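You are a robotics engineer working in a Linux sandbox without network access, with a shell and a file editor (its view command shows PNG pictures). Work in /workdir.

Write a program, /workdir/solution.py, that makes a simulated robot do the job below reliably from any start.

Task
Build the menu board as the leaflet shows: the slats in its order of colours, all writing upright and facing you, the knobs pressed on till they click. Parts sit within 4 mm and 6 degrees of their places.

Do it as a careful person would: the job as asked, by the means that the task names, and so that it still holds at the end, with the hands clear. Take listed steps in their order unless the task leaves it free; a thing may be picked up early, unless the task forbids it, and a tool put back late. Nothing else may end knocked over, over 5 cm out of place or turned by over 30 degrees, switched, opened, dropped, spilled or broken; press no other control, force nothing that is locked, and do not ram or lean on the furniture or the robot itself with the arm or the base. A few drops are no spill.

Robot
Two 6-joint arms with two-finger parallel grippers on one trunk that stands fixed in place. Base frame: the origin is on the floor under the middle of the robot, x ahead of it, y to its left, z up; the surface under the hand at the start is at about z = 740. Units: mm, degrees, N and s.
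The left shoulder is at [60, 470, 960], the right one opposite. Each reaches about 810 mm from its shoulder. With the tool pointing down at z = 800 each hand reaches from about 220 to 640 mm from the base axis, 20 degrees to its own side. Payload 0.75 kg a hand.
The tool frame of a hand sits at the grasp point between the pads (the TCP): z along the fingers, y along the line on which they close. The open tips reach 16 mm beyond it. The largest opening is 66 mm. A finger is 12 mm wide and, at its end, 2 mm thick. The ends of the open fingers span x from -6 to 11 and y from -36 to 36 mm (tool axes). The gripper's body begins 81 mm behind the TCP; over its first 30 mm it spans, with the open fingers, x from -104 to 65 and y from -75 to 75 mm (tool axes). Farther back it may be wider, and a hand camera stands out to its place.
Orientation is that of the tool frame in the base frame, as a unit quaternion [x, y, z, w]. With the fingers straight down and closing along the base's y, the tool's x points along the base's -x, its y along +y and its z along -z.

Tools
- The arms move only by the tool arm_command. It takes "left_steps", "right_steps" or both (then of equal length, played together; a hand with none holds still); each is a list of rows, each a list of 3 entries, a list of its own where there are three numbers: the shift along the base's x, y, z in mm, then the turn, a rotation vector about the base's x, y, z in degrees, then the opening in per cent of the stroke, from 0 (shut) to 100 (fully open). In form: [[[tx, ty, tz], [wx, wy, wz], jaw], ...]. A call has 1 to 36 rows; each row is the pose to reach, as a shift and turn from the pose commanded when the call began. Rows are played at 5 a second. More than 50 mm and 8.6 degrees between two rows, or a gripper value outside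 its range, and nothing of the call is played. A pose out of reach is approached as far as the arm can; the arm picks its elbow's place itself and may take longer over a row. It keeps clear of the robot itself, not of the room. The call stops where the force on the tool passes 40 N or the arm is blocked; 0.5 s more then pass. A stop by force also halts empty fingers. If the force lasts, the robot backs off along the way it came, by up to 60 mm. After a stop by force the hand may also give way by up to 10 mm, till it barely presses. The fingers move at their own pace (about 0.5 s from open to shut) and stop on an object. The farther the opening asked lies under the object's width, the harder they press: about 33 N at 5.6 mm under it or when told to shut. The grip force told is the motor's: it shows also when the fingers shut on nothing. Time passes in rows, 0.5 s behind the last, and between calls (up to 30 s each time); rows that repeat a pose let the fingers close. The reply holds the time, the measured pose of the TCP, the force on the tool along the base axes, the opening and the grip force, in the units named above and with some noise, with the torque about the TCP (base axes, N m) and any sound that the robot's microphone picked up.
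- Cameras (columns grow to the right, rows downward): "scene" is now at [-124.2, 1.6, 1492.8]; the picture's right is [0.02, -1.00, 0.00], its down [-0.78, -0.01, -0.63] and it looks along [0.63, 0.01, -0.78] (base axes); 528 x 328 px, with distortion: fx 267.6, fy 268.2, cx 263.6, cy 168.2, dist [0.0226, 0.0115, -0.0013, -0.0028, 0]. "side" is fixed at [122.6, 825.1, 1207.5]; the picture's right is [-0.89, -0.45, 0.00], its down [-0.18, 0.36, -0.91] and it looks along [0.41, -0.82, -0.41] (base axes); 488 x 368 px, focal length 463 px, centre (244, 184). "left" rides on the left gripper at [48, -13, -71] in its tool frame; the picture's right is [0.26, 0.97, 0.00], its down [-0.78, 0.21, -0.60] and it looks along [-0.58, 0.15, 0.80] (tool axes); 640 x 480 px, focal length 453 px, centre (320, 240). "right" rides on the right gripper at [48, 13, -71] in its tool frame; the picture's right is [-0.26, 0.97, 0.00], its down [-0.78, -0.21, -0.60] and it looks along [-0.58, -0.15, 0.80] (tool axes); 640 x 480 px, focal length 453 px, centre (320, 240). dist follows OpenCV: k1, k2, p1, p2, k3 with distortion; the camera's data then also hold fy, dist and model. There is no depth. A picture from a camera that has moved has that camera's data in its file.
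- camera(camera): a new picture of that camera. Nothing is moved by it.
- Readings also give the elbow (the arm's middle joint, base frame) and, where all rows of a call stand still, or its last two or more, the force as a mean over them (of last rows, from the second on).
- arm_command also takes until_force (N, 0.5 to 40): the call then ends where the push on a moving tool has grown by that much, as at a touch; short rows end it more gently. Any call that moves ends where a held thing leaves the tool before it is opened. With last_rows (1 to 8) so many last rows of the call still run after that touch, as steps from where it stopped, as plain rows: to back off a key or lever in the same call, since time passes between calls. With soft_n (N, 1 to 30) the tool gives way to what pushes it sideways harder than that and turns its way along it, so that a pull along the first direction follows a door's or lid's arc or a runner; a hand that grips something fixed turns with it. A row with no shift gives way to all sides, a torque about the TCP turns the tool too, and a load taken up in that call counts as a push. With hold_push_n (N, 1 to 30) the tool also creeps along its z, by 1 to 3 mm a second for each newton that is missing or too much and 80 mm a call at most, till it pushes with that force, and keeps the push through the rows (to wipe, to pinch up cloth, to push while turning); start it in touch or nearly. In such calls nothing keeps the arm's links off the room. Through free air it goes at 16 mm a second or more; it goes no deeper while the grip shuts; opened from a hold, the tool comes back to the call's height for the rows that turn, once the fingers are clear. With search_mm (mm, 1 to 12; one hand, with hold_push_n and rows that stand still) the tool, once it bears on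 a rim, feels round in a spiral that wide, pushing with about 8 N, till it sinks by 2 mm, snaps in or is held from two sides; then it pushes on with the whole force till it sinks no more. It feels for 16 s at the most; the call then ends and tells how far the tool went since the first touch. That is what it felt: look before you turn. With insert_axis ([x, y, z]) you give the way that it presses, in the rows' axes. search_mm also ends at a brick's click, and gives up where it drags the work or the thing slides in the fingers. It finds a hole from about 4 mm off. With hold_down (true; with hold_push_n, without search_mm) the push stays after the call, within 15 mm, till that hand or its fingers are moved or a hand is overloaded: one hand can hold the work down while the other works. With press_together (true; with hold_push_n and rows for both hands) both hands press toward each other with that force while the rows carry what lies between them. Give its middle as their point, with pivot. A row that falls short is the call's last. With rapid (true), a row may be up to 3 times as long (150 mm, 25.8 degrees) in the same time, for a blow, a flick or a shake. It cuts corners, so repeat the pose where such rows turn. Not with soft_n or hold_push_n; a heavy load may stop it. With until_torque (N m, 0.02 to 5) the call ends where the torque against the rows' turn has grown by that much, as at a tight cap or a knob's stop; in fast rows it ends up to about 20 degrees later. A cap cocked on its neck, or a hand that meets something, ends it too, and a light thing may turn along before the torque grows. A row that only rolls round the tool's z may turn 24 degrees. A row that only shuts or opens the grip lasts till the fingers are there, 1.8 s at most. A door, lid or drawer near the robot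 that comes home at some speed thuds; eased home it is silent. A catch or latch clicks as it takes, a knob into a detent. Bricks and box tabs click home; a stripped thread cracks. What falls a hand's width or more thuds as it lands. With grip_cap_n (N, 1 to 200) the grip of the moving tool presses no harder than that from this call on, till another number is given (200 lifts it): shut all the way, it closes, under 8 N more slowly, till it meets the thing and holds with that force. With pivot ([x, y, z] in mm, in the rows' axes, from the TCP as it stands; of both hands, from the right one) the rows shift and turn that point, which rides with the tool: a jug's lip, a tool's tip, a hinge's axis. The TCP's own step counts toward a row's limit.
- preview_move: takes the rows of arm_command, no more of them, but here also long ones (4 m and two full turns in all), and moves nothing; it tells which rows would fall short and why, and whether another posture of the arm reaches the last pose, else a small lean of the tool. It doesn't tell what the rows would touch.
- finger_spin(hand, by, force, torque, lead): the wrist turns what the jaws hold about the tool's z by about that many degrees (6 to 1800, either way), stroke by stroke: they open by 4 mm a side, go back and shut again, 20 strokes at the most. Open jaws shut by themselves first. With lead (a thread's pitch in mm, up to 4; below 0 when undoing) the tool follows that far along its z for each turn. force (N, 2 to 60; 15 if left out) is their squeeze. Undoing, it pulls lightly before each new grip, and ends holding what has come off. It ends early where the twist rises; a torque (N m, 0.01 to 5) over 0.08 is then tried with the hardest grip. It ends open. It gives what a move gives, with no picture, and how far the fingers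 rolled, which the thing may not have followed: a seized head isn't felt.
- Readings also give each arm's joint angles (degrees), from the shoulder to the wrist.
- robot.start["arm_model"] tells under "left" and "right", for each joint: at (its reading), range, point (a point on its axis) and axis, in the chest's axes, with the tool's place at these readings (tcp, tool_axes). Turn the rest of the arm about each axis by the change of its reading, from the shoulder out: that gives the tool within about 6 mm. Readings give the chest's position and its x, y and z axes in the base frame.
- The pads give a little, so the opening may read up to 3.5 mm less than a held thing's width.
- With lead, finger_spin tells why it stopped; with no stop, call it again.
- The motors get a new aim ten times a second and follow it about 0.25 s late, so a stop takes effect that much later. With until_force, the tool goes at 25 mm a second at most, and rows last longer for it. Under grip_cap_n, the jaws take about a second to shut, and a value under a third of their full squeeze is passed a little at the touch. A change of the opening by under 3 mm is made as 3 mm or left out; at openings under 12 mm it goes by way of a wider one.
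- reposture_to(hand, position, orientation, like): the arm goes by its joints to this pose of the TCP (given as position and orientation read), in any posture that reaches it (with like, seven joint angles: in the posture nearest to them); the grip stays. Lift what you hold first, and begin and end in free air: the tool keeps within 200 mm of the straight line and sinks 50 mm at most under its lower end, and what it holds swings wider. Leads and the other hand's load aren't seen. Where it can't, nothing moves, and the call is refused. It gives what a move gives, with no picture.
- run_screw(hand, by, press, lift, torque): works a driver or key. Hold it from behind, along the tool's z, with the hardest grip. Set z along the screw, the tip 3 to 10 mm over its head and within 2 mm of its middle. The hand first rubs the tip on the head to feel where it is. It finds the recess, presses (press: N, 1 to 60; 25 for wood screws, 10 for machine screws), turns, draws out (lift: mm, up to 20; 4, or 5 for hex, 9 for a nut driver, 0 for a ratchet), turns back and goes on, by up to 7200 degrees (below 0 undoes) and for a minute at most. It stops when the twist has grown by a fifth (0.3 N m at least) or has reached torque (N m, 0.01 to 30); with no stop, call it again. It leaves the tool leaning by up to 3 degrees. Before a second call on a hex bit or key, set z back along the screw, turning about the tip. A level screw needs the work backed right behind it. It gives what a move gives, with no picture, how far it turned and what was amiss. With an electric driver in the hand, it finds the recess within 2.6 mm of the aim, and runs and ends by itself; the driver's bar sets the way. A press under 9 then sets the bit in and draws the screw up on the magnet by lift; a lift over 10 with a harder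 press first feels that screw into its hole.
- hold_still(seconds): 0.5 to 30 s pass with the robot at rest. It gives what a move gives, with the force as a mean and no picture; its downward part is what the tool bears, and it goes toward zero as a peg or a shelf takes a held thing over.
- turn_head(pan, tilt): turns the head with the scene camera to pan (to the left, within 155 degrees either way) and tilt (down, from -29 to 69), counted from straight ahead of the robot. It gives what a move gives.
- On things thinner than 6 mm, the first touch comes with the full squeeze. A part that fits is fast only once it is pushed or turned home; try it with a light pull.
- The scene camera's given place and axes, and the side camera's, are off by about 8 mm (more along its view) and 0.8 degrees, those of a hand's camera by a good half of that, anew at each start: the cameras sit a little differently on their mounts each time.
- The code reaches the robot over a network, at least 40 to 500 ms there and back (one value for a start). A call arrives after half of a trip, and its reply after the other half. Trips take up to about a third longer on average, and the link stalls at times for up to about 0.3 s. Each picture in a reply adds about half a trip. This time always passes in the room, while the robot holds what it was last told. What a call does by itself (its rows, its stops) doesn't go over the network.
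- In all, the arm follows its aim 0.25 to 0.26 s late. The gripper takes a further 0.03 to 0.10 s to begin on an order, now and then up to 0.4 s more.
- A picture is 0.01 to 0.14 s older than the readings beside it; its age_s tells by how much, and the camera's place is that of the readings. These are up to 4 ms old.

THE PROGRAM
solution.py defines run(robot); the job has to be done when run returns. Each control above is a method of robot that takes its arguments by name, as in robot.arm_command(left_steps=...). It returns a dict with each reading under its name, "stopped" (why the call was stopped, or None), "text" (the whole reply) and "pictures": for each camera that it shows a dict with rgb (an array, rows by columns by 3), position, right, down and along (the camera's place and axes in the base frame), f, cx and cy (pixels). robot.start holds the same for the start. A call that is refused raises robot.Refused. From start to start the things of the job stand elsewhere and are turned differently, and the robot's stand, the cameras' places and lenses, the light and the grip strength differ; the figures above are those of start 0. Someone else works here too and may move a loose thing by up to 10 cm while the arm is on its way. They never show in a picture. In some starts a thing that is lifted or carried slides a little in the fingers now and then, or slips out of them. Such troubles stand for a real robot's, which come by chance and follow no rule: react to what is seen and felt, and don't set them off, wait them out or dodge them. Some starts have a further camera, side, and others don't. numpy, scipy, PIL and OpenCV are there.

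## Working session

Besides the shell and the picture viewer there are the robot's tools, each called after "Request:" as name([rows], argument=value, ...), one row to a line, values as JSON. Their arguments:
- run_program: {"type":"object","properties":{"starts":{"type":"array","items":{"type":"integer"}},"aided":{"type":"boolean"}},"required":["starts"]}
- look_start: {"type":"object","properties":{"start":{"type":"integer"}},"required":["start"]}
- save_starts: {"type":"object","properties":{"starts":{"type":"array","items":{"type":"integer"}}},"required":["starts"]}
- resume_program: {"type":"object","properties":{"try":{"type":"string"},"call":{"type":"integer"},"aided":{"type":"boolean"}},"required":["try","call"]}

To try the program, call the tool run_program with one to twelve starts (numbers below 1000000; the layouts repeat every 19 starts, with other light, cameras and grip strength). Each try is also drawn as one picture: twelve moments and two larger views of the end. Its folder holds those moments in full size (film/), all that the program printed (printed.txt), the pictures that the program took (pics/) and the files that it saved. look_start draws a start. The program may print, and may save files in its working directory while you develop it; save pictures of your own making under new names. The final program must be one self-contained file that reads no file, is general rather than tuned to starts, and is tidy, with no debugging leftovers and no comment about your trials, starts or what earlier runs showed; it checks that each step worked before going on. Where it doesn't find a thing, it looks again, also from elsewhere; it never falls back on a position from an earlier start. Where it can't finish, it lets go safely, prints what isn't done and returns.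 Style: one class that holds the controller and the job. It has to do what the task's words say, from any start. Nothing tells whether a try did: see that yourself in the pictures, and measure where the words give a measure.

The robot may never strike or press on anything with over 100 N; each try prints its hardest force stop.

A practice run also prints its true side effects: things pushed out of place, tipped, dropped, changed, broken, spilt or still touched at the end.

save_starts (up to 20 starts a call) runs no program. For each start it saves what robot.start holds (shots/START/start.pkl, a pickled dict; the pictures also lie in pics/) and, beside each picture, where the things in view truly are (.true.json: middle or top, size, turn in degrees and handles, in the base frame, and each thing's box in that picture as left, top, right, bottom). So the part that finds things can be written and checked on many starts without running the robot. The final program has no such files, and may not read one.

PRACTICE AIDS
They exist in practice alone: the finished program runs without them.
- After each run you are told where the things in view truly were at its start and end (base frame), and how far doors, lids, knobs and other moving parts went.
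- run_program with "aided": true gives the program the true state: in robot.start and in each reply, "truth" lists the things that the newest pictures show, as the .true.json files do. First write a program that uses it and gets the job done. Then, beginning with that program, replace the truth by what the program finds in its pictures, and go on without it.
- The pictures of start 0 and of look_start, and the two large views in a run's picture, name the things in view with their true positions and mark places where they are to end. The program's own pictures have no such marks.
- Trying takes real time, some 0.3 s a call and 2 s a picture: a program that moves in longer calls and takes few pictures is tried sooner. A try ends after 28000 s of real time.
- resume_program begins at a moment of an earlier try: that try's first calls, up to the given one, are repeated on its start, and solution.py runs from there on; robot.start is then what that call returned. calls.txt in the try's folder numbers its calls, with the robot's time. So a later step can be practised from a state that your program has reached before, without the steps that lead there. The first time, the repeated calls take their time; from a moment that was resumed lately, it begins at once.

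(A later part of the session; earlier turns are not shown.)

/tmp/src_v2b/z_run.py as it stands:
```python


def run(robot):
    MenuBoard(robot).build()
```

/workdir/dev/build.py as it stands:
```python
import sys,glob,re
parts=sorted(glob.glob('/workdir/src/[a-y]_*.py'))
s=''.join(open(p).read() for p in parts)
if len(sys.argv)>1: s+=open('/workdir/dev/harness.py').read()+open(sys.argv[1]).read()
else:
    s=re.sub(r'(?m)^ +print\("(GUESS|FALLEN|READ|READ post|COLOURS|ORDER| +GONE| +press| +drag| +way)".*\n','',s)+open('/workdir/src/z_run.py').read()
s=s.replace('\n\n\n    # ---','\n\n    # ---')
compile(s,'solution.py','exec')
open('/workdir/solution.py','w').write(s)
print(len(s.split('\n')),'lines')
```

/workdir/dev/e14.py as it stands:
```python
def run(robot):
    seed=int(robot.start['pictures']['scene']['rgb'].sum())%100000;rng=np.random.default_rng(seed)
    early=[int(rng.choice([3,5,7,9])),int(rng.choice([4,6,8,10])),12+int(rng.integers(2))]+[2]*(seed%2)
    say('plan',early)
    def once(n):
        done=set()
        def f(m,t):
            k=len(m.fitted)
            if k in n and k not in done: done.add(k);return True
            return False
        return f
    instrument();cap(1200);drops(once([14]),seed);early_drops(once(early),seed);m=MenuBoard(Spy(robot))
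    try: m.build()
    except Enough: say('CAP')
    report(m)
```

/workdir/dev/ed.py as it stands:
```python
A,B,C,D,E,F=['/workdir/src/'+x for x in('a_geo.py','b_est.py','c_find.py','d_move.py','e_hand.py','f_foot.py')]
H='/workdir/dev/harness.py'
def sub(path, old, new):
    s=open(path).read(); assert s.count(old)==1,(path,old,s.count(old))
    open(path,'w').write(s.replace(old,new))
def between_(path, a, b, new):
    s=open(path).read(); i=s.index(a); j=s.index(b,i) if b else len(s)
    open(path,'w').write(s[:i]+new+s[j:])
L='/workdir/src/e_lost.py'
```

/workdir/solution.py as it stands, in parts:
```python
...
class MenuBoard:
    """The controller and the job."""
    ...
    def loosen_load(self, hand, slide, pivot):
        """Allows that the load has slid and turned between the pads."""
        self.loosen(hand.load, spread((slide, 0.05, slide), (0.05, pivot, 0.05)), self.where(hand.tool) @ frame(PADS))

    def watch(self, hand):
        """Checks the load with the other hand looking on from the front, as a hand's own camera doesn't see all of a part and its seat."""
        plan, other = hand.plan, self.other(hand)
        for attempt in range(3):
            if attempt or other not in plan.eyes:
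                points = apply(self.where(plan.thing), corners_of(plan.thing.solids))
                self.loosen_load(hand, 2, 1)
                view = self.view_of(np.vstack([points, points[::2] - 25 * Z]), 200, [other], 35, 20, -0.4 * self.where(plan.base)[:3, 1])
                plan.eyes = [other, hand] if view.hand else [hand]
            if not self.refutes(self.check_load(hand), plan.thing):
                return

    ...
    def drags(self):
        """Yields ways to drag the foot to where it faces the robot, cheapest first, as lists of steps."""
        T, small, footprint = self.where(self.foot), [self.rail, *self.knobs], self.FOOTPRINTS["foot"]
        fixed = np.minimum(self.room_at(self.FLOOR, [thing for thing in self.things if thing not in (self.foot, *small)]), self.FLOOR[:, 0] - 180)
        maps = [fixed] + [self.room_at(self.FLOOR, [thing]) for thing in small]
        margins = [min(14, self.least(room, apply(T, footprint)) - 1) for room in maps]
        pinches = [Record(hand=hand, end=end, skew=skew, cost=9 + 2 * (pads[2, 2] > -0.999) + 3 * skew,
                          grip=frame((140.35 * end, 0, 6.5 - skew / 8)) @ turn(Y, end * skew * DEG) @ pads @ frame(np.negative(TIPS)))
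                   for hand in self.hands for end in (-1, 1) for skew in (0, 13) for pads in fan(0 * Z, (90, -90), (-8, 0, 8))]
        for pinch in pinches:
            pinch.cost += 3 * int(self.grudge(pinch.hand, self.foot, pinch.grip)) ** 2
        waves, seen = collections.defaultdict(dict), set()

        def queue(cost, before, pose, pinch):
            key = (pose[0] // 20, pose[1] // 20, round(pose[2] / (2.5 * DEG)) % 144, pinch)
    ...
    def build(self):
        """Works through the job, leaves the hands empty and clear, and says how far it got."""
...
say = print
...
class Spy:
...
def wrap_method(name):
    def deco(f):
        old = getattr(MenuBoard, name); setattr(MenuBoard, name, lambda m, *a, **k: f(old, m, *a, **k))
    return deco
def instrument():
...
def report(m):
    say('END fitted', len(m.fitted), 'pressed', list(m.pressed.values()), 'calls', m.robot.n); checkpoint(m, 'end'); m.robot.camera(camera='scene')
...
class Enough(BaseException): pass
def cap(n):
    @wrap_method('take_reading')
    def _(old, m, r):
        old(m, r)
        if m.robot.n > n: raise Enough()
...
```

```bash
cd /workdir/runs; for s in 73 76 77 78 79 81 82 83 84 85 86 87; do echo "== $s"; grep -h "WATCH\|UNSEEN\|SLID\|Trouble\|feel.*False\|GONE\|FETCH\|RAKE" 051_start$s/log.txt | cut -c1-150; done
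```

```text
== 73
   SLID 78 rail [-1.29  1.19 -3.27] [ 0.01  1.25 -0.61] gap 27.3
   SLID 343 dish [ 0.07  1.69 -3.55] [ 0.17  3.13 -0.37] gap 4.9
   SLID 346 dish [-0.16  0.58  1.48] [-0.92 -1.11  0.73] gap 4.9
   WATCH 348 355 dish 2 moved [ 0.27  0.27 -5.03] [-0.53 -1.35 -0.19]
   SLID 424 dish [-0.16  1.64 -3.75] [ 0.19  2.99 -0.27] gap 4.9
   WATCH 429 437 dish 2 moved [ 1.94  0.18 -7.86] [ 0.43 -2.43 -0.77]
   SLID 509 dish [ 0.64  1.86 -3.55] [0.14 2.28 0.02] gap 4.9
   WATCH 514 521 dish 2 moved [ 1.26  1.15 -5.02] [ 0.11 -1.4  -0.22]
   SLID 591 dish [-0.06  1.88 -2.98] [-0.51 -0.14  0.29] gap 4.9
   WATCH 596 604 dish 2 moved [ 1.38 -1.04 -1.69] [-0.26 -0.9  -0.27]
   UNSEEN 678 rail left (np.float64(153.0), np.int64(280), np.False_)
   SLID 682 rail [ 1.5   1.61 -1.77] [ 0.22  0.54 -0.05] gap 27.3
   WATCH 683 690 rail 2 moved [ 0.38 -0.17  1.39] [ 0.02  0.04 -0.55]
   UNSEEN 830 knob right (np.float64(8.0), np.int64(53), np.False_)
   UNSEEN 833 knob right (np.float64(25.0), np.int64(53), np.False_)
   UNSEEN 843 knob right (np.float64(25.0), np.int64(54), np.False_)
== 76
   SLID 101 knob [ 0.91 -2.4  -0.43] [ 0.44 -2.28  0.  ] gap 20.1
   SLID 230 post [ 2.36 -1.59 -1.44] [-0.65  1.43 -0.18] gap 22.8
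   SLID 233 post [-1.4  -0.46  0.67] [-0.2  -1.09 -0.58] gap 22.8
   UNSEEN 267 post right (np.float64(15.0), np.int64(72), np.False_)
   UNSEEN 270 post right (np.float64(14.0), np.int64(77), np.False_)
   SLID 273 post [ 0.71 -2.04 -1.49] [-0.98 -0.89 -0.74] gap 22.9
   SLID 303 post [-0.03 -2.36 -0.81] [-0.51 -0.47  0.49] gap 22.9
   WATCH 345 352 dish 2 moved [-0.39  0.65 -0.98] [-0.11  0.79  0.27]
   SLID 387 price [ 0.03 -1.67 -2.94] [ 0.73 -0.9  -0.96] gap 4.8
   WATCH 428 436 dish 2 moved [ 0.37 -0.8  -1.59] [-0.3   0.79  0.11]
   SLID 467 price [ 0.59 -1.61 -2.41] [ 0.82 -0.3  -0.62] gap 4.8
   WATCH 509 516 dish 2 moved [ 0.8  -0.16  1.93] [-0.08  0.05  0.21]
   SLID 547 price [ 0.26 -1.63 -2.97] [ 0.66 -0.57 -0.61] gap 4.8
   WATCH 591 599 dish 2 moved [-1.19 -0.11 -1.78] [0.03 0.1  0.23]
   SLID 633 price [ 0.54 -1.51 -2.99] [ 0.5  -1.09 -0.49] gap 4.8
   SLID 669 rail [ 1.07  0.24 -1.28] [0.1  0.54 0.24] gap 27.4
   WATCH 674 682 rail 2 moved [-1.52  0.68  2.56] [-0.81 -0.12  0.16]
   SLID 761 knob [ 0.59 -1.79 -0.42] [ 0.32 -1.22 -0.06] gap 20.6
   feel 775 False steps 7 [0. 0.] [-0.04  0.34 -2.05] [3.0, 2.9, 1.4]
   UNSEEN 787 knob left (np.float64(2.0), np.int64(2), np.False_)
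   WATCH 779 787 knob 2 moved [-1.43 -0.33 -0.34] [-0.22 -0.14  0.24]
   UNSEEN 799 knob left (np.float64(0.0), np.int64(0), np.False_)
   SLID 831 knob [ 0.23 -1.69 -0.38] [ 0.19 -1.28 -0.04] gap 20.2
== 77
   feel 179 False steps 11 [0. 0.] [-0.86  0.43 -2.19] [1.4, 2.7, 1.7]
   SLID 191 post [-0.23  0.06  1.76] [-0.04 -0.06  0.09] gap 22.8
   WATCH 183 191 post 2 moved [-0.02 -0.25 -0.66] [-0.    0.01 -0.22]
   feel 246 False steps 13 [0. 0.] [ 1.02 -0.4   1.6 ] [2.2, 2.6, 9.0]
   WATCH 250 257 post 2 moved [ 0.54  1.04 -0.51] [-0.2  -0.26 -0.93]
   WATCH 331 338 dish 2 moved [-1.22  0.47  0.22] [-0.4  -1.37 -0.41]
   WATCH 410 418 dish 2 moved [ 1.9  -2.73  4.75] [ 0.29 -0.47 -0.22]
   WATCH 497 504 dish 2 moved [-0.25  0.57 -0.92] [-0.35  0.72 -0.22]
   WATCH 580 587 dish 2 moved [ 0.42 -0.08 -1.54] [-0.27  0.63  0.18]
Trouble: the left arm was stopped: it fell short
Trouble: the left arm was stopped: it fell short
   WATCH 690 698 rail 2 moved [ 1.42 -0.06 -0.08] [0.9  0.19 0.01]
== 78
   WATCH 330 337 dish 2 moved [-0.43  0.37  1.98] [0.09 0.66 0.2 ]
   WATCH 414 421 dish 2 moved [ 0.01  0.47 -2.7 ] [-0.23  0.53  0.01]
   WATCH 498 505 dish 2 moved [-0.6   0.48  1.61] [ 0.07 -0.05 -0.17]
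   WATCH 582 590 dish 2 moved [-2.55  0.05  0.79] [-0.3   0.19 -0.01]
   SLID 670 rail [1.26 0.04 0.84] [-0.08 -0.11  0.04] gap 27.2
   WATCH 663 670 rail 2 moved [ 1.56 -0.68  2.04] [ 0.1  0.1 -0.1]
== 79
Trouble: the foot isn't where it should be
   feel 282 False steps 9 [0. 0.] [ 2.09 -2.58  0.78] [5.2, 3.1, 8.0]
   WATCH 286 293 post 2 moved [-0.77  1.33  0.6 ] [ 0.12  0.23 -0.27]
   WATCH 331 338 dish 2 moved [-0.31 -0.13 -1.73] [-0.06  0.01  0.03]
   WATCH 418 426 dish 2 moved [-1.79 -1.5  -0.42] [ 0.12  0.59 -0.13]
   WATCH 504 512 dish 2 moved [-0.56 -0.54  2.15] [-0.28 -0.3   0.08]
   WATCH 589 596 dish 2 moved [-2.36  0.3   1.68] [0.06 0.1  0.17]
   SLID 668 rail [ 0.51 -0.17 -2.06] [0.01 0.77 0.32] gap 27.4
   WATCH 673 680 rail 2 moved [ 1.68 -0.3  -0.21] [-0.15  0.24  0.06]
   SLID 709 knob [-0.32  0.06  1.64] [-0.02  0.08 -0.03] gap 21.1
   feel 720 False steps 4 [0. 0.] [-0.61 -0.21  0.5 ] [2.5, 5.2, 4.2]
   WATCH 724 731 knob 2 moved [-0.49 -0.7   0.81] [ 0.53  0.87 -0.01]
   UNSEEN 792 knob right (np.float64(28.0), np.int64(50), np.False_)
== 81
Trouble: the foot isn't where it should be
   GONE foot 0.0 93.0
   WATCH 356 363 dish 2 moved [ 2.17 -0.9   0.48] [ 0.35  0.43 -0.08]
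   WATCH 442 450 dish 2 moved [0.32 0.14 2.35] [0.3  0.03 0.26]
   SLID 530 dish [-0.27 -0.19  1.97] [-0.27 -0.3   0.01] gap 4.8
   WATCH 532 540 dish 2 moved [ 1.68 -1.85 -1.78] [ 0.43 -0.23 -0.18]
   WATCH 619 626 dish 2 moved [-2.22  0.36 -0.35] [-0.07  0.59 -0.16]
   WATCH 695 703 rail 2 moved [ 1.75 -0.74 -3.55] [-0.14 -0.33 -0.15]
   feel 806 False steps 6 [0. 0.] [ 0.92  1.33 -1.77] [3.3, 2.6, 1.0]
   UNSEEN 817 knob left (np.float64(4.0), np.int64(4), np.False_)
   WATCH 810 817 knob 2 moved [ 0.07 -0.97  0.48] [ 0.19 -0.28 -0.05]
   UNSEEN 827 knob left (np.float64(1.0), np.int64(4), np.False_)
   feel 874 False steps 7 [0. 0.] [ 0.79 -0.54  0.62] [2.9, 3.0, 7.8]
   SLID 885 knob [ 1.69 -0.04 -0.88] [-0.06  0.8   0.05] gap 21.1
   WATCH 878 885 knob 2 moved [ 1.68 -0.18 -2.38] [-1.19  0.79 -0.11]
   UNSEEN 896 knob left (np.float64(5.0), np.int64(5), np.False_)
== 82
   SLID 125 rail [ 2.65 -0.01 -1.39] [ 0.59 -1.53 -0.42] gap 27.3
   feel 186 False steps 8 [0. 0.] [2.4  0.21 0.56] [1.1, 2.1, 4.4]
   WATCH 190 197 post 2 moved [ 0.49  0.79 -0.57] [-0.08 -0.12 -0.24]
   SLID 306 dish [-0.23 -0.16  1.81] [-0.22 -2.52 -0.16] gap 4.9
   WATCH 308 316 dish 2 moved [ 0.62 -1.69 -1.41] [ 0.36 -2.4  -0.28]
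   WATCH 396 403 dish 2 moved [-0.15  0.03  1.3 ] [0.1  0.61 0.27]
   SLID 473 dish [-0.37 -0.11  1.47] [-0.15 -0.61 -0.02] gap 4.9
   WATCH 475 482 dish 2 moved [ 0.92  0.41 -0.57] [-0.05 -0.35  0.32]
   WATCH 561 569 dish 2 moved [ 0.57 -0.87  0.87] [-0.17  0.18  0.22]
   SLID 637 rail [ 1.   -0.45 -2.12] [0.74 0.2  0.97] gap 27.3
   WATCH 641 649 rail 2 moved [ 0.66 -1.   -8.  ] [-0.96  0.37  0.37]
   feel 745 False steps 7 [0. 0.] [ 1.36 -0.36  0.13] [3.2, 4.2, 8.9]
   UNSEEN 756 knob left (np.float64(0.0), np.int64(0), np.False_)
   WATCH 749 756 knob 2 moved [ 0.45  0.2  -2.36] [-0.61 -0.06 -0.1 ]
   UNSEEN 769 knob left (np.float64(3.0), np.int64(3), np.False_)
   UNSEEN 810 knob right (np.float64(27.0), np.int64(47), np.False_)
   UNSEEN 824 knob right (np.float64(21.0), np.int64(48), np.False_)
== 83
   SLID 247 post [ 1.48 -0.02 -0.3 ] [-0.19  0.19  0.25] gap 22.9
   SLID 250 post [-1.05  0.11  1.58] [-0.14 -0.43  0.31] gap 22.9
   WATCH 286 293 dish 2 moved [-0.42  0.43 -1.3 ] [-0.25  0.75  0.14]
   WATCH 370 378 dish 2 moved [-1.01  0.01 -2.42] [-0.25  0.48  0.07]
   WATCH 454 461 dish 2 moved [-0.11 -0.8   2.58] [ 0.29 -0.51 -0.05]
   WATCH 535 543 dish 2 moved [ 1.03 -1.56 -1.84] [0.09 0.56 0.06]
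   SLID 582 price [-0.84  0.27  1.5 ] [ 0.06 -0.01  0.  ] gap 4.7
   SLID 627 rail [ 1.64  0.04 -0.1 ] [ 0.02 -0.19 -0.09] gap 27.3
   WATCH 619 627 rail 2 moved [-0.03 -0.3  -1.06] [-0.07 -1.18  0.25]
   UNSEEN 662 knob right (np.float64(27.0), np.int64(49), np.False_)
   UNSEEN 678 knob right (np.float64(26.0), np.int64(48), np.False_)
   SLID 713 knob [-1.15 -0.09 -2.47] [ 0.11 -0.53 -0.07] gap 20.3
== 84
FETCH call 88 right [  0. -60.   0.] [-117.    0.   14.] yaw 180.0 tilt 180.0 skew 0
   SLID 184 post [-12.84   0.05  12.55] [-0.47  1.78 -0.48] gap 23.0
   SLID 253 post [ 1.71 -0.11 -0.61] [ 0.05 -0.47  0.  ] gap 22.8
   SLID 259 post [0.93 0.05 2.25] [-0.   -0.1  -0.03] gap 22.8
   feel 270 False steps 10 [0. 0.] [-2.11  1.9  14.86] [4.2, 2.5, 20.6]
   SLID 273 post [-0.18  0.04  0.06] [ 0.12  2.03 -0.14] gap 22.8
   WATCH 274 281 post 2 moved [-0.21 -0.03 -4.03] [-0.15 -0.15  0.3 ]
   feel 290 False steps 8 [0.3  0.78] [-1.48  2.54 10.14] [3.8, 0.7, 16.3]
   WATCH 296 300 post 2 moved [-0.59  0.22 -0.59] [ 0.12 -0.02  0.18]
   SLID 334 dish [ 0.03 -0.03  0.85] [-0.12 -2.16 -0.12] gap 4.8
   WATCH 336 343 dish 2 moved [-0.93 -0.47 -1.22] [-0.05 -0.48  0.02]
   feel 392 False steps 8 [0. 0.] [-0.4   0.13 -1.95] [0.0, -1.1, 0.2]
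   WATCH 396 404 price 2 moved [ 1.04 -1.18 -3.49] [-0.18 -0.1  -0.12]
   WATCH 443 451 dish 2 moved [-0.87 -0.68 -2.59] [ 0.26  0.55 -0.05]
   WATCH 527 534 dish 2 moved [-0.35  0.44  0.5 ] [-0.36  0.02  0.15]
   WATCH 608 616 dish 2 moved [-0.55 -1.67  0.22] [ 0.28 -0.   -0.1 ]
   WATCH 686 694 rail 2 moved [-0.74  0.22  2.01] [-0.02 -0.06  0.3 ]
   feel 739 False steps 7 [0. 0.] [-0.97 -0.18  2.06] [2.0, 4.1, 1.0]
   WATCH 743 750 knob 2 moved [-0.77 -0.47  0.57] [ 0.49  0.85 -0.04]
   UNSEEN 762 knob left (np.float64(7.0), np.int64(9), np.False_)
== 85
   WATCH 281 288 dish 2 moved [ 0.23 -0.91  2.29] [ 0.23  0.19 -0.05]
   WATCH 367 374 dish 2 moved [-0.26 -0.34  2.46] [0.24 0.42 0.01]
   WATCH 452 459 dish 2 moved [ 0.58 -1.71  0.92] [ 0.29  0.14 -0.4 ]
   WATCH 535 543 dish 2 moved [ 0.74 -1.26  2.37] [ 0.05 -0.05 -0.16]
   SLID 630 rail [1.64 0.01 0.61] [ 0.02 -0.17 -0.  ] gap 27.3
   WATCH 622 630 rail 2 moved [0.52 0.5  2.66] [ 0.05 -0.1   0.35]
   UNSEEN 781 knob right (np.float64(23.0), np.int64(43), np.False_)
== 86
   feel 238 False steps 7 [0. 0.] [-1.25  0.19 -0.74] [2.0, 3.3, 1.4]
   WATCH 242 250 post 2 moved [-0.1  -0.67 -0.12] [-0.12 -0.17  0.43]
   feel 259 False steps 8 [0.28 0.78] [-1.86  0.23  0.85] [1.8, 3.3, 5.9]
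   WATCH 265 269 post 2 moved [-0.16  0.94 -0.95] [ 0.07  0.22 -0.22]
   WATCH 382 389 dish 2 moved [-0.55  0.35 -2.33] [0.03 1.3  0.4 ]
   WATCH 466 474 dish 2 moved [ 1.83 -1.27 -3.7 ] [ 1.09  0.69 -0.06]
   WATCH 550 557 dish 2 moved [ 1.41 -1.94 -1.79] [-0.13  0.27 -0.14]
   WATCH 634 641 dish 2 moved [-0.44 -0.02  2.08] [ 0.31 -0.39 -0.05]
   WATCH 717 724 rail 2 moved [ 0.6  -0.1   2.51] [ 0.07 -0.28  0.19]
Trouble: the knob isn't where it should be
   UNSEEN 832 knob left (np.float64(7.0), np.int64(7), np.False_)
   WATCH 825 832 knob 2 moved [ 0.83  0.79 -0.26] [ 0.69  0.09 -0.06]
   UNSEEN 845 knob left (np.float64(8.0), np.int64(9), np.False_)
== 87
   WATCH 233 240 dish 2 moved [-0.55 -0.39  0.07] [0.08 0.41 0.23]
   GONE dish rack 21.0 71.0
   WATCH 405 412 dish 2 moved [-2.61  0.11  1.83] [ 0.2  -0.48  0.02]
   WATCH 488 495 dish 2 moved [-0.1  -0.8  -0.12] [-0.11  0.15 -0.09]
   WATCH 571 578 dish 2 moved [-2.2  -0.05 -0.9 ] [-0.14  0.12 -0.14]
   WATCH 652 660 rail 2 moved [-1.17 -0.17 -1.92] [-0.16  0.28  0.03]
```

```bash
cd /workdir/runs; grep -h "CLOSE.* foot" 051_start*/log.txt | cut -c1-140; grep -h CLOSE 051_start*/log.txt | awk '{k=$4; d=$6-$8; if(!(k in mn)||d<mn[k])mn[k]=d; if(!(k in mx)||d>mx[k])mx[k]=d} END{for(k in mn)print k,mn[k],mx[k]}'
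```

```text
   CLOSE 122 right foot gap 19.2 width 19.3 tips [140.05   1.8    8.61] skew 0 f [-3.5, -1.9, 3.8]
   CLOSE 144 right foot gap 19.2 width 19.3 tips [138.    -1.66   7.27] skew 0 f [-1.8, -1.6, 3.9]
   CLOSE 163 right foot gap 19.2 width 19.3 tips [140.14   0.07   5.4 ] skew 0 f [-2.2, 0.2, 3.8]
   CLOSE 182 right foot gap 19.2 width 19.3 tips [140.67  -0.15   6.32] skew 0 f [2.6, 1.4, 6.5]
   CLOSE 205 left foot gap 19.2 width 19.3 tips [-137.95    3.5    20.66] skew 0 f [-6.4, 4.6, 15.9]
   CLOSE 122 right foot gap 19.3 width 19.3 tips [138.56  -0.74   9.97] skew 0 f [0.9, 3.1, 8.2]
   CLOSE 156 right foot gap 19.3 width 19.3 tips [138.83  -1.11  10.43] skew 0 f [-1.7, -1.4, 11.0]
   CLOSE 175 right foot gap 19.3 width 19.3 tips [141.02   0.5   10.43] skew 0 f [-4.5, -4.7, 11.4]
   CLOSE 204 left foot gap 19.3 width 19.3 tips [-140.4    -0.76    6.63] skew 0 f [-0.3, -0.6, 4.9]
   CLOSE 123 right foot gap 19.2 width 19.3 tips [140.12   1.17   6.31] skew 0 f [-6.6, -4.5, 1.2]
   CLOSE 140 right foot gap 19.2 width 19.3 tips [-139.12   -1.08    7.73] skew 0 f [-2.4, -1.6, 2.1]
   CLOSE 172 left foot gap 19.2 width 19.3 tips [-140.74    0.86    5.79] skew 0 f [1.7, 0.6, 4.9]
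   CLOSE 192 right foot gap 19.2 width 19.3 tips [141.27  -0.16   6.87] skew 0 f [-4.0, -4.5, 3.2]
   CLOSE 92 left foot gap 19.4 width 19.3 tips [-139.92   -0.34    6.34] skew 0 f [2.0, -2.3, 6.4]
   CLOSE 115 right foot gap 27.0 width 21.5 tips [140.31   3.34  67.29] skew 13 f [-8.4, -4.8, 1.0]
   CLOSE 139 left foot gap 19.4 width 19.3 tips [-140.08   -0.69    6.22] skew 0 f [0.0, 0.8, 5.2]
   CLOSE 168 right foot gap 19.4 width 19.3 tips [141.12   1.59   7.08] skew 0 f [0.6, -0.8, 4.5]
   CLOSE 96 left foot gap 26.9 width 19.3 tips [138.36   0.03  35.43] skew 0 f [0.2, -1.0, 2.2]
   CLOSE 115 right foot gap 19.4 width 19.3 tips [-140.32    0.24    8.02] skew 0 f [-0.4, 1.6, 8.7]
   CLOSE 142 left foot gap 19.4 width 19.3 tips [140.48   0.21   6.24] skew 0 f [1.8, 0.9, 5.2]
   CLOSE 167 left foot gap 19.4 width 19.3 tips [140.97  -0.42   4.5 ] skew 0 f [-2.0, 4.5, 3.6]
   CLOSE 193 right foot gap 19.4 width 19.3 tips [141.91   0.71   5.16] skew 0 f [-1.8, -3.9, 6.1]
   CLOSE 216 left foot gap 19.4 width 19.3 tips [-141.04   -0.89    6.78] skew 0 f [0.8, 0.4, 4.9]
   CLOSE 97 left foot gap 19.2 width 19.3 tips [-140.18   -0.97    6.5 ] skew 0 f [-2.0, 1.4, 3.5]
   CLOSE 146 right foot gap 19.2 width 19.3 tips [141.05   0.37   6.09] skew 0 f [-5.7, -3.2, 1.1]
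   CLOSE 96 right foot gap 19.2 width 19.3 tips [-140.74   -0.44    5.73] skew 0 f [0.0, -0.6, 4.4]
   CLOSE 131 left foot gap 19.2 width 19.3 tips [-139.84   -0.08    6.28] skew 0 f [1.1, -0.7, 4.7]
   CLOSE 154 right foot gap 19.2 width 19.3 tips [140.5    0.88   7.79] skew 0 f [-3.9, -2.6, 3.9]
   CLOSE 73 right foot gap 19.2 width 19.3 tips [140.13  -0.41   5.95] skew 0 f [-2.6, -2.0, 3.8]
   CLOSE 114 right foot gap 19.2 width 19.3 tips [140.73  -1.45   4.59] skew 0 f [-3.1, -2.9, 4.7]
   CLOSE 159 right foot gap 19.2 width 19.3 tips [140.85   0.47   6.34] skew 0 f [1.5, 2.1, 5.3]
   CLOSE 116 right foot gap 19.2 width 19.3 tips [-140.51    1.26    5.33] skew 0 f [-0.8, 0.5, 3.2]
   CLOSE 153 right foot gap 19.2 width 19.3 tips [139.97  -0.53   4.26] skew 0 f [-7.5, -5.4, 2.0]
   CLOSE 95 right foot gap 19.3 width 19.3 tips [140.58  -0.12   5.96] skew 0 f [-0.8, -0.6, 3.7]
   CLOSE 138 right foot gap 19.3 width 19.3 tips [140.53   0.51   5.24] skew 0 f [-3.3, -3.9, 1.4]
   CLOSE 166 right foot gap 19.3 width 19.3 tips [140.58  -1.21   6.62] skew 0 f [-1.2, -1.4, 6.6]
   CLOSE 198 left foot gap 19.3 width 19.3 tips [-140.31    0.41    6.09] skew 0 f [-1.7, 2.6, 3.8]
   CLOSE 76 left foot gap 19.3 width 19.3 tips [-139.78   -0.34    7.73] skew 0 f [-0.9, -0.5, 4.9]
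   CLOSE 96 right foot gap 19.3 width 19.3 tips [142.34  -1.25   4.07] skew 0 f [-1.5, 0.3, 5.6]
dish -1.3 -1.1
price -1.3 -1.1
foot -0.1 7.6
rail -2 17.8
knob -1.9 18
post -1.3 -0.9
```

View /workdir/runs/051_start73/film.png

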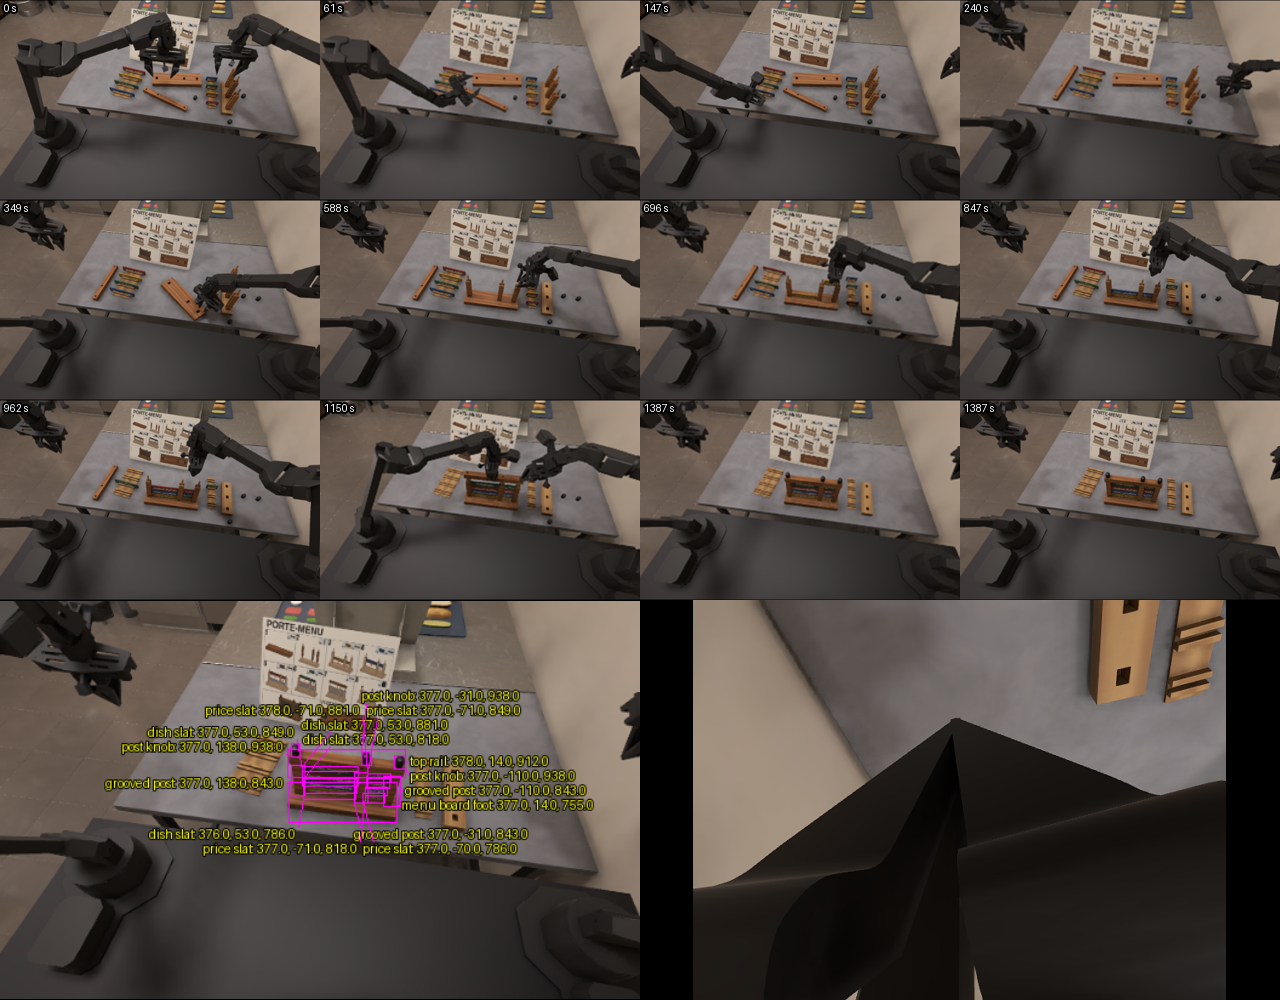

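```bash
cd /workdir/runs; sed -n '/DRAG/,/^FIT/p' 051_start79/log.txt | cut -c1-170 | head -50; echo; sed -n '/DRAG foot call 19/,/^FIT/p' 051_start73/log.txt | cut -c1-170 | head; echo; grep -n -B3 -A12 "Trouble" 051_start86/log.txt | cut -c1-170; grep -n -B4 -A3 "Trouble" 051_start77/log.txt | cut -c1-330; ls 051_start79/*.pkl | head -8
```

```text
DRAG foot call 82 t 212
   CLOSE 92 left foot gap 19.4 width 19.3 tips [-139.92   -0.34    6.34] skew 0 f [2.0, -2.3, 6.4]
   drag [501.13 -22.15 -15.  ] [492.  -28.8 755.3] yaw -18.0 tilt 0.6 [-4.4, 5.8, -1.4]
   drag [404.53   3.73 -15.  ] [413.   10.  755.1] yaw -14.0 tilt 0.3 [3.8, -3.5, -4.0]
   drag [452.5   25.52 -60.  ] [460.8  35.6 755. ] yaw -58.0 tilt 0.3 [-4.0, 4.4, -1.0]
   drag [454.47  26.62 -61.99] [461.4  35.3 755.2] yaw -60.2 tilt 0.5 [-4.3, 4.8, -0.6]
   est [460.6  36.8 755. ] yaw -59.7 tilt 0.0 true [456.  39. 755.] yaw -60 tilt 0 | foot [460.6  36.8 755. ] yaw -59.7 tilt 0.0 true [456.  39. 755.] yaw -60 tilt 0
    look 110 scene !dish rack:11/26 !dish:17/33 !dish:7/26 !price:3/17 !price:9/16
  way 19 [344.57  11.7  -90.  ] strokes 3 [] []
DRAG foot call 110 t 277
    look 115 right !foot:37/97
   CLOSE 115 right foot gap 27.0 width 21.5 tips [140.31   3.34  67.29] skew 13 f [-8.4, -4.8, 1.0]
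   est [460.9  37.  755. ] yaw -59.6 tilt 0.0 true [486.  -6. 755.] yaw -60 tilt 0 | foot [460.9  37.  755. ] yaw -59.6 tilt 0.0 true [486.  -6. 755.] yaw -60 tilt 0
Trouble: the foot isn't where it should be
RECOVER call 115
    look 119 scene !dish rack:14/28 !dish:14/33 !dish:13/32 !price:4/17 !price:9/16 !foot:46/82
    look 122 left !foot:66/123
    look 125 left !foot:85/185
    look 128 left !foot:90/199
GUESS foot [0.73 0.44 0.43 0.4 ] [490. -10.] -60
    look 129 scene !dish rack:13/28 !dish:16/33 !dish:11/32 !price:5/17 !price:9/16
  way 16 [384.34  10.51 -90.  ] strokes 2 [] []
DRAG foot call 129 t 329
   CLOSE 139 left foot gap 19.4 width 19.3 tips [-140.08   -0.69    6.22] skew 0 f [0.0, 0.8, 5.2]
   drag [458.   -42.07 -30.  ] [461.1 -42.4 755.2] yaw -30.2 tilt 0.3 [5.0, -6.4, -3.1]
   drag [403.38   8.89 -45.  ] [406.4  12.7 755.3] yaw -43.6 tilt 0.4 [3.2, -4.9, -4.9]
   drag [416.84  19.22 -60.  ] [425.8  24.  755.5] yaw -57.4 tilt 0.5 [-3.2, 5.1, 1.7]
   drag [419.47  20.66 -62.65] [426.2  23.5 755.7] yaw -61.0 tilt 0.5 [-1.7, 2.6, -0.5]
   est [426.2  23.7 755. ] yaw -60.1 tilt 0.0 true [422.  26. 755.] yaw -60 tilt 0 | foot [426.2  23.7 755. ] yaw -60.1 tilt 0.0 true [422.  26. 755.] yaw -60 tilt 0
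    look 157 scene !dish rack:10/26 !dish:12/30 !dish:7/24 !dish:15/28 !dish:13/23 !price:4/17 !price:9/16
  way 5 [393.99  15.14 -90.  ] strokes 1 [] []
DRAG foot call 157 t 387
   CLOSE 168 right foot gap 19.4 width 19.3 tips [141.12   1.59   7.08] skew 0 f [0.6, -0.8, 4.5]
   drag [393.99  15.14 -90.  ] [391.3  11.3 755.5] yaw -87.0 tilt 0.2 [3.6, 4.2, -3.2]
   drag [390.6   15.23 -92.99] [388.5  12.1 755.3] yaw -90.3 tilt 0.2 [4.0, 2.8, -2.5]
    look 179 right !price:10/17
   est [388.9  11.1 755. ] yaw -90.3 tilt 0.0 true [385.  14. 755.] yaw -90 tilt 0 | foot [388.9  11.1 755. ] yaw -90.3 tilt 0.0 true [385.  14. 755.] yaw -90 tilt 0
    look 180 scene !dish rack:14/28 !dish:13/33 !dish:13/32 !price:9/17
  way 1 [389.5   11.17 -90.52] strokes 0 [] []
FIT post call 180 t 433 right cost 12 low 0 grip [ 8.7  0.  31.7] yaw 180.0 tilt 140.0

DRAG foot call 194 t 386
   CLOSE 205 left foot gap 19.2 width 19.3 tips [-137.95    3.5    20.66] skew 0 f [-6.4, 4.6, 15.9]
   drag [ 393.62   11.99 -105.  ] [395.4  17.8 754.8] yaw -107.0 tilt 0.2 [5.4, -3.0, -3.1]
   drag [376.8  14.2 -90. ] [373.2  17.9 755.3] yaw -93.8 tilt 0.3 [3.3, -2.9, -5.5]
   drag [372.47  14.06 -86.18] [367.8  15.6 755.4] yaw -89.5 tilt 0.3 [2.9, -1.7, -5.0]
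   est [370.5  18.  755. ] yaw -90.4 tilt 0.0 true [377.  14. 755.] yaw -90 tilt 0 | foot [370.5  18.  755. ] yaw -90.4 tilt 0.0 true [377.  14. 755.] yaw -90 tilt 0
    look 220 scene !dish:16/38 !dish:9/20 !post rack:20/36 !post:18/31
  way 1 [371.52  17.78 -90.04] strokes 0 [] []
FIT post call 220 t 433 right cost 12 low 0 grip [ 8.7  0.  31.7] yaw 180.0 tilt 140.0

284-    look 797 right !knob:0/45
285-   CLOSE 797 right knob gap 40.0 width 22.0 tips [-0.42 -0.43 47.59] skew -0 f [0.2, 0.6, 1.5]
286-   est [ 320.9 -362.2  752.9] yaw -94.5 tilt 0.0 true [ 325. -464.  753.] yaw 32 tilt 0 | foot [402.4  12.8 755.4] yaw -89.5 tilt 0.0 true [398.   2. 755.] yaw -91 ti
287:Trouble: the knob isn't where it should be
288-RECOVER call 797
289-    look 801 scene !dish:3/32 !dish:0/17 !dish:3/17 !dish:7/18
290-    look 804 right !knob:0/36
291-GUESS knob [0.42 0.31 0.3  0.17] [ 254. -348.] -99
292-GUESS knob [0.89 0.52 0.38 0.35] [ 338. -458.] -99
293-    look 808 scene !dish:3/32 !dish:0/17 !dish:2/17
294-FIT knob call 808 t 1604 right cost 3 low 0 grip [-1.2 -0.3 13.4] yaw 15.0 tilt 170.0
295-    look 812 right !post rack:11/20
296-    look 815 right !post rack:9/19
297-   CLOSE 818 right knob gap 21.3 width 22.0 tips [-0.82  0.31 -5.17] skew -0 f [1.4, -0.3, 5.6]
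298-   UNSEEN 832 knob left (np.float64(7.0), np.int64(7), np.False_)
299-      watched 832 knob (np.float64(7.0), np.int64(7), np.False_) [-1.76  3.25 15.44] [-0.08  0.55 -0.39]
231-    look 646 left !dish:11/19
232-   [651 arm_command] left hand out of reach, approached as far as the arm can: row 1 (row 1: the arm would meet the robot's body; short by 7.0 mm and 0.0 degrees)
233-   CLOSE 651 left rail gap 45.8 width 28.0 tips [ 0.22 -1.62  1.56] skew -4 f [0.7, 0.3, 2.1]
234-   est [251.8 260.8 753.2] yaw -82.6 tilt 0.0 true [249. 256. 753.] yaw -83 tilt 0 | foot [418.9 -18.1 755.3] yaw -89.6 tilt 0.0 true [415. -22. 755.] yaw -90 tilt 0
235:Trouble: the left arm was stopped: it fell short
236-RECOVER call 651
237-    look 656 scene !dish:9/40 !dish:13/39 !dish:9/42 !price:8/16 !price:1/15 !price:8/20
238-    look 657 scene !dish:10/41 !dish:26/46 !dish:15/39 !dish:12/42 !price:9/16 !price:1/15 !price:7/20
239-FIT rail call 657 t 1011 left cost 38 low 0 grip [-2.4  0.  12.2] yaw 180.0 tilt 150.0
240-   [666 arm_command] left hand out of reach, approached as far as the arm can: row 1 (row 1: the arm would meet the robot's body; short by 7.0 mm and 0.0 degrees)
241-   CLOSE 666 left rail gap 45.8 width 28.0 tips [ 5.28 -0.07  1.22] skew -3 f [-1.9, 1.3, 2.5]
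242-   est [251.5 260.8 753.2] yaw -82.6 tilt 0.0 true [249. 256. 753.] yaw -83 tilt 0 | foot [418.9 -18.2 755.3] yaw -89.6 tilt 0.1 true [415. -22. 755.] yaw -90 tilt 0
243:Trouble: the left arm was stopped: it fell short
244-RECOVER call 666
245-    look 672 scene !dish:7/41 !dish:26/46 !dish:13/39 !dish:9/36 !price:9/16 !price:0/15 !price:8/20
246-    look 673 scene !dish:7/41 !dish:26/46 !dish:20/39 !dish:11/36 !price:7/16 !price:2/15 !price:7/20
051_start79/ck_0000.pkl
051_start79/ck_0058.pkl
051_start79/ck_0081.pkl
051_start79/ck_0109.pkl
051_start79/ck_0115r.pkl
051_start79/ck_0128.pkl
051_start79/ck_0156.pkl
051_start79/ck_0179.pkl
```

```bash
cd /workdir/runs; sed -n '/FIT post call 2[45]/,/FIT dish/p' 051_start84/log.txt | cut -c1-150 | head -60; grep -l "missed the foot" */log.txt */printed.txt 2>/dev/null
```

```text
FIT post call 240 t 459 right cost 23 low 0 grip [-0.  -0.6 36.4] yaw -90.0 tilt 160.0
   CLOSE 250 right post gap 23.1 width 24.0 tips [-0.29  3.6  18.26] skew -0 f [-1.6, 0.6, 3.5]
   SLID 253 post [ 1.71 -0.11 -0.61] [ 0.05 -0.47  0.  ] gap 22.8
   SLID 259 post [0.93 0.05 2.25] [-0.   -0.1  -0.03] gap 22.8
      inch right post at [ 6.43  0.14 14.78] want [-4.18 -0.09 -2.2 ] got [ 0.32  0.15 -0.01] dcmd [ 0.18 -0.8   0.29  0.87  0.03 -0.74] dq [-0.16 -0.
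      inch right post at [ 6.76  0.3  14.77] want [-4.39 -0.19 -2.2 ] got [-3.42 -0.78  0.08] dcmd [ 0.    0.    0.28  0.72  0.19 -0.28] dq [-0.14 -0.
      inch right post at [ 3.34 -0.48 14.85] want [-2.17  0.31 -2.2 ] got [-0.2   0.09 -0.01] dcmd [-0.    0.    0.39  0.34 -0.46 -0.15] dq [ 0.03 -0.
      inch right post at [ 3.14 -0.39 14.84] want [-2.04  0.26 -2.2 ] got [-0.25  1.04  0.01] dcmd [-0.    0.    0.39  0.31 -0.36 -0.13] dq [-0.21 -0.
      inch right post at [ 2.88  0.65 14.85] want [-1.87 -0.42 -2.2 ] got [-0.56  0.19  0.4 ] dcmd [ 0.    0.    0.4   0.19 -0.26  0.54] dq [ 0.03 -0.
      inch right post at [ 2.33  0.83 15.25] want [-1.51 -0.54 -2.2 ] got [-0.4  -0.02 -0.  ] dcmd [-0.    0.    0.41  0.11 -0.31  0.03] dq [-0.01 -0.
      inch right post at [ 1.93  0.82 15.25] want [-1.25 -0.53 -2.2 ] got [-0.12  1.39 -0.08] dcmd [-0.    0.    0.42  0.07 -0.36  0.01] dq [-0.03 -0.
      inch right post at [ 1.81  2.21 15.18] want [-1.17 -1.43 -2.2 ] got [ 0.28  0.15 -0.3 ] dcmd [ 0.    0.    0.42 -0.04 -0.24 -0.02] dq [ 0.   -0.
      inch right post at [ 2.08  2.36 14.87] want [-1.35 -1.53 -2.2 ] got [-0.06  0.24  0.01] dcmd [ 0.    0.    0.41 -0.02 -0.19 -0.02] dq [-0.02 -0.
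      inch right post at [ 2.02  2.6  14.89] want [-1.31 -1.69 -2.2 ] got [-0.11 -0.52 -0.03] dcmd [ 0.    0.    0.41 -0.04 -0.18 -0.5 ] dq [ 0.02  0.
   feel 270 False steps 10 [0. 0.] [-2.11  1.9  14.86] [4.2, 2.5, 20.6]
   SLID 273 post [-0.18  0.04  0.06] [ 0.12  2.03 -0.14] gap 22.8
      watched 281 post (np.float64(29.0), np.int64(38), np.True_) [-1.81 -2.49 10.77] [-0.15 -0.09  0.3 ]
   WATCH 274 281 post 2 moved [-0.21 -0.03 -4.03] [-0.15 -0.15  0.3 ]
      inch right post at [-1.15  2.03 10.46] want [ 0.94 -0.82 -2.2 ] got [ 4.93  0.   -0.51] dcmd [ 0.14 -0.81  0.52 -0.43 -0.61  0.53] dq [-0.02 -0.
      inch right post at [3.77 2.04 9.95] want [-2.26 -0.82 -2.2 ] got [-0.   -0.22 -0.01] dcmd [ 0.    0.    0.37  0.44 -0.17 -0.54] dq [-0.02 -0.03 
      inch right post at [3.77 1.81 9.94] want [-2.26 -0.67 -2.2 ] got [-0.34 -0.12  0.2 ] dcmd [-0.    0.    0.37  0.26 -0.19 -0.13] dq [-0.06 -0.4  
      inch right post at [ 3.44  1.69 10.14] want [-2.04 -0.59 -2.2 ] got [-0.61 -0.09  0.09] dcmd [ 0.    0.    0.38  0.21 -0.22  0.02] dq [-0.07 -0.
      inch right post at [ 2.82  1.6  10.23] want [-1.64 -0.54 -2.2 ] got [-0.04 -0.42 -0.2 ] dcmd [ 0.    0.    0.4   0.13 -0.29  0.5 ] dq [-0.11 -0.
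      inch right post at [ 2.78  1.18 10.03] want [-1.62 -0.26 -2.2 ] got [-0.15  0.03 -0.  ] dcmd [ 0.    0.    0.4   0.14 -0.32  0.22] dq [-0.09 -0.
      inch right post at [ 2.63  1.21 10.03] want [-1.52 -0.28 -2.2 ] got [0.04 0.05 0.11] dcmd [-0.    0.    0.41  0.12 -0.35  0.11] dq [-0.04 -0.22 
      inch right post at [ 2.67  1.26 10.14] want [-1.54 -0.31 -2.2 ] got [-0.11  0.2   0.  ] dcmd [-0.    0.    0.41  0.13 -0.35  0.07] dq [-0.02 -0.
   feel 290 False steps 8 [0.3  0.78] [-1.48  2.54 10.14] [3.8, 0.7, 16.3]
      watched 295 post (np.float64(33.0), np.int64(44), np.True_) [ 0.59 -0.65 28.58] [-0.48  1.84 -0.18]
      watched 300 post (np.float64(32.0), np.int64(37), np.True_) [-0.38  0.78 11.71] [ 0.12  0.02 -0.04]
   WATCH 296 300 post 2 moved [-0.59  0.22 -0.59] [ 0.12 -0.02  0.18]
      inch right post at [-0.63  0.    4.12] want [-0.05 -0.39 -2.2 ] got [-0.22 -0.21 -0.92] dcmd [-0.15 -0.78  0.49 -0.2  -0.55  0.35] dq [ 0.    0.
      inch right post at [-0.85 -0.21  3.21] want [ 0.09 -0.25 -2.2 ] got [ 0.05 -0.23 -3.65] dcmd [-0.    0.    0.49 -0.22 -0.59  0.38] dq [ 0.05  0.
      inch right post at [-0.8  -0.43 -0.44] want [ 0.06 -0.1  -2.2 ] got [ 0.12 -0.11 -0.92] dcmd [-0.    0.    0.5  -0.19 -0.67  0.06] dq [-0.01 -0.
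      inch right post at [-0.68 -0.54 -1.36] want [-0.02 -0.04 -2.2 ] got [ 0.61  0.26 -1.42] dcmd [-0.    0.    0.5  -0.18 -0.66  0.15] dq [ 0.04  0.
      inch right post at [-0.07 -0.28 -2.78] want [-0.41 -0.2  -2.2 ] got [-0.45  0.03 -2.03] dcmd [-0.    0.    0.48 -0.13 -0.55  0.26] dq [-0.01  0.
   feel 306 True steps 5 [-0.71 -0.6 ] [ 0.25 -0.53 -4.8 ] [2.0, 1.8, 0.5]
      watched 310 post (np.float64(29.0), np.int64(31), np.True_) [ 1.2  -1.18 -5.32] [1.01 0.6  0.27]
   est [ 403.3 -113.   843.1] yaw -90.6 tilt 0.0 true [ 400. -114.  849.] yaw -90 tilt 1 | foot [404.5  11.  755.1] yaw -90.6 tilt 0.0 true [403.  12.
FIT dish call 317 t 546 left cost 22 low 32 grip [20.3  0.  20.9] yaw 180.0 tilt 165.0
049_start76/printed.txt
```

```bash
cd /workdir; cat > /tmp/p.py <<'EOF'
exec(open('/workdir/dev/ed.py').read())
sub(E, 'self.loosen_load(hand, 2, 1)', 'self.loosen_load(hand, 5 if plan.thing in self.posts else 2, 1)')
open('/workdir/dev/e14.py','w').write('''def run(robot):
    instrument();m=MenuBoard(Spy(robot));cap(165)
    @wrap_method('carry')
    def _(old,m,p):
        if p.base is m.foot: raise Enough()
        old(m,p)
    try: m.build()
    except Enough: say('capped')
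    n=m.robot.n;m.robot.n=0
    say('calls',n);report(m)
''')
EOF
python3 /tmp/p.py; python3 dev/build.py dev/e14.py; sed -i 's/ + 3 \* skew,$/ - skew \/\/ 2,/' solution.py; grep -n "skew // 2" solution.py
```

```text
2283 lines
1751:        pinches = [Record(hand=hand, end=end, skew=skew, cost=9 + 2 * (pads[2, 2] > -0.999) - skew // 2,
```

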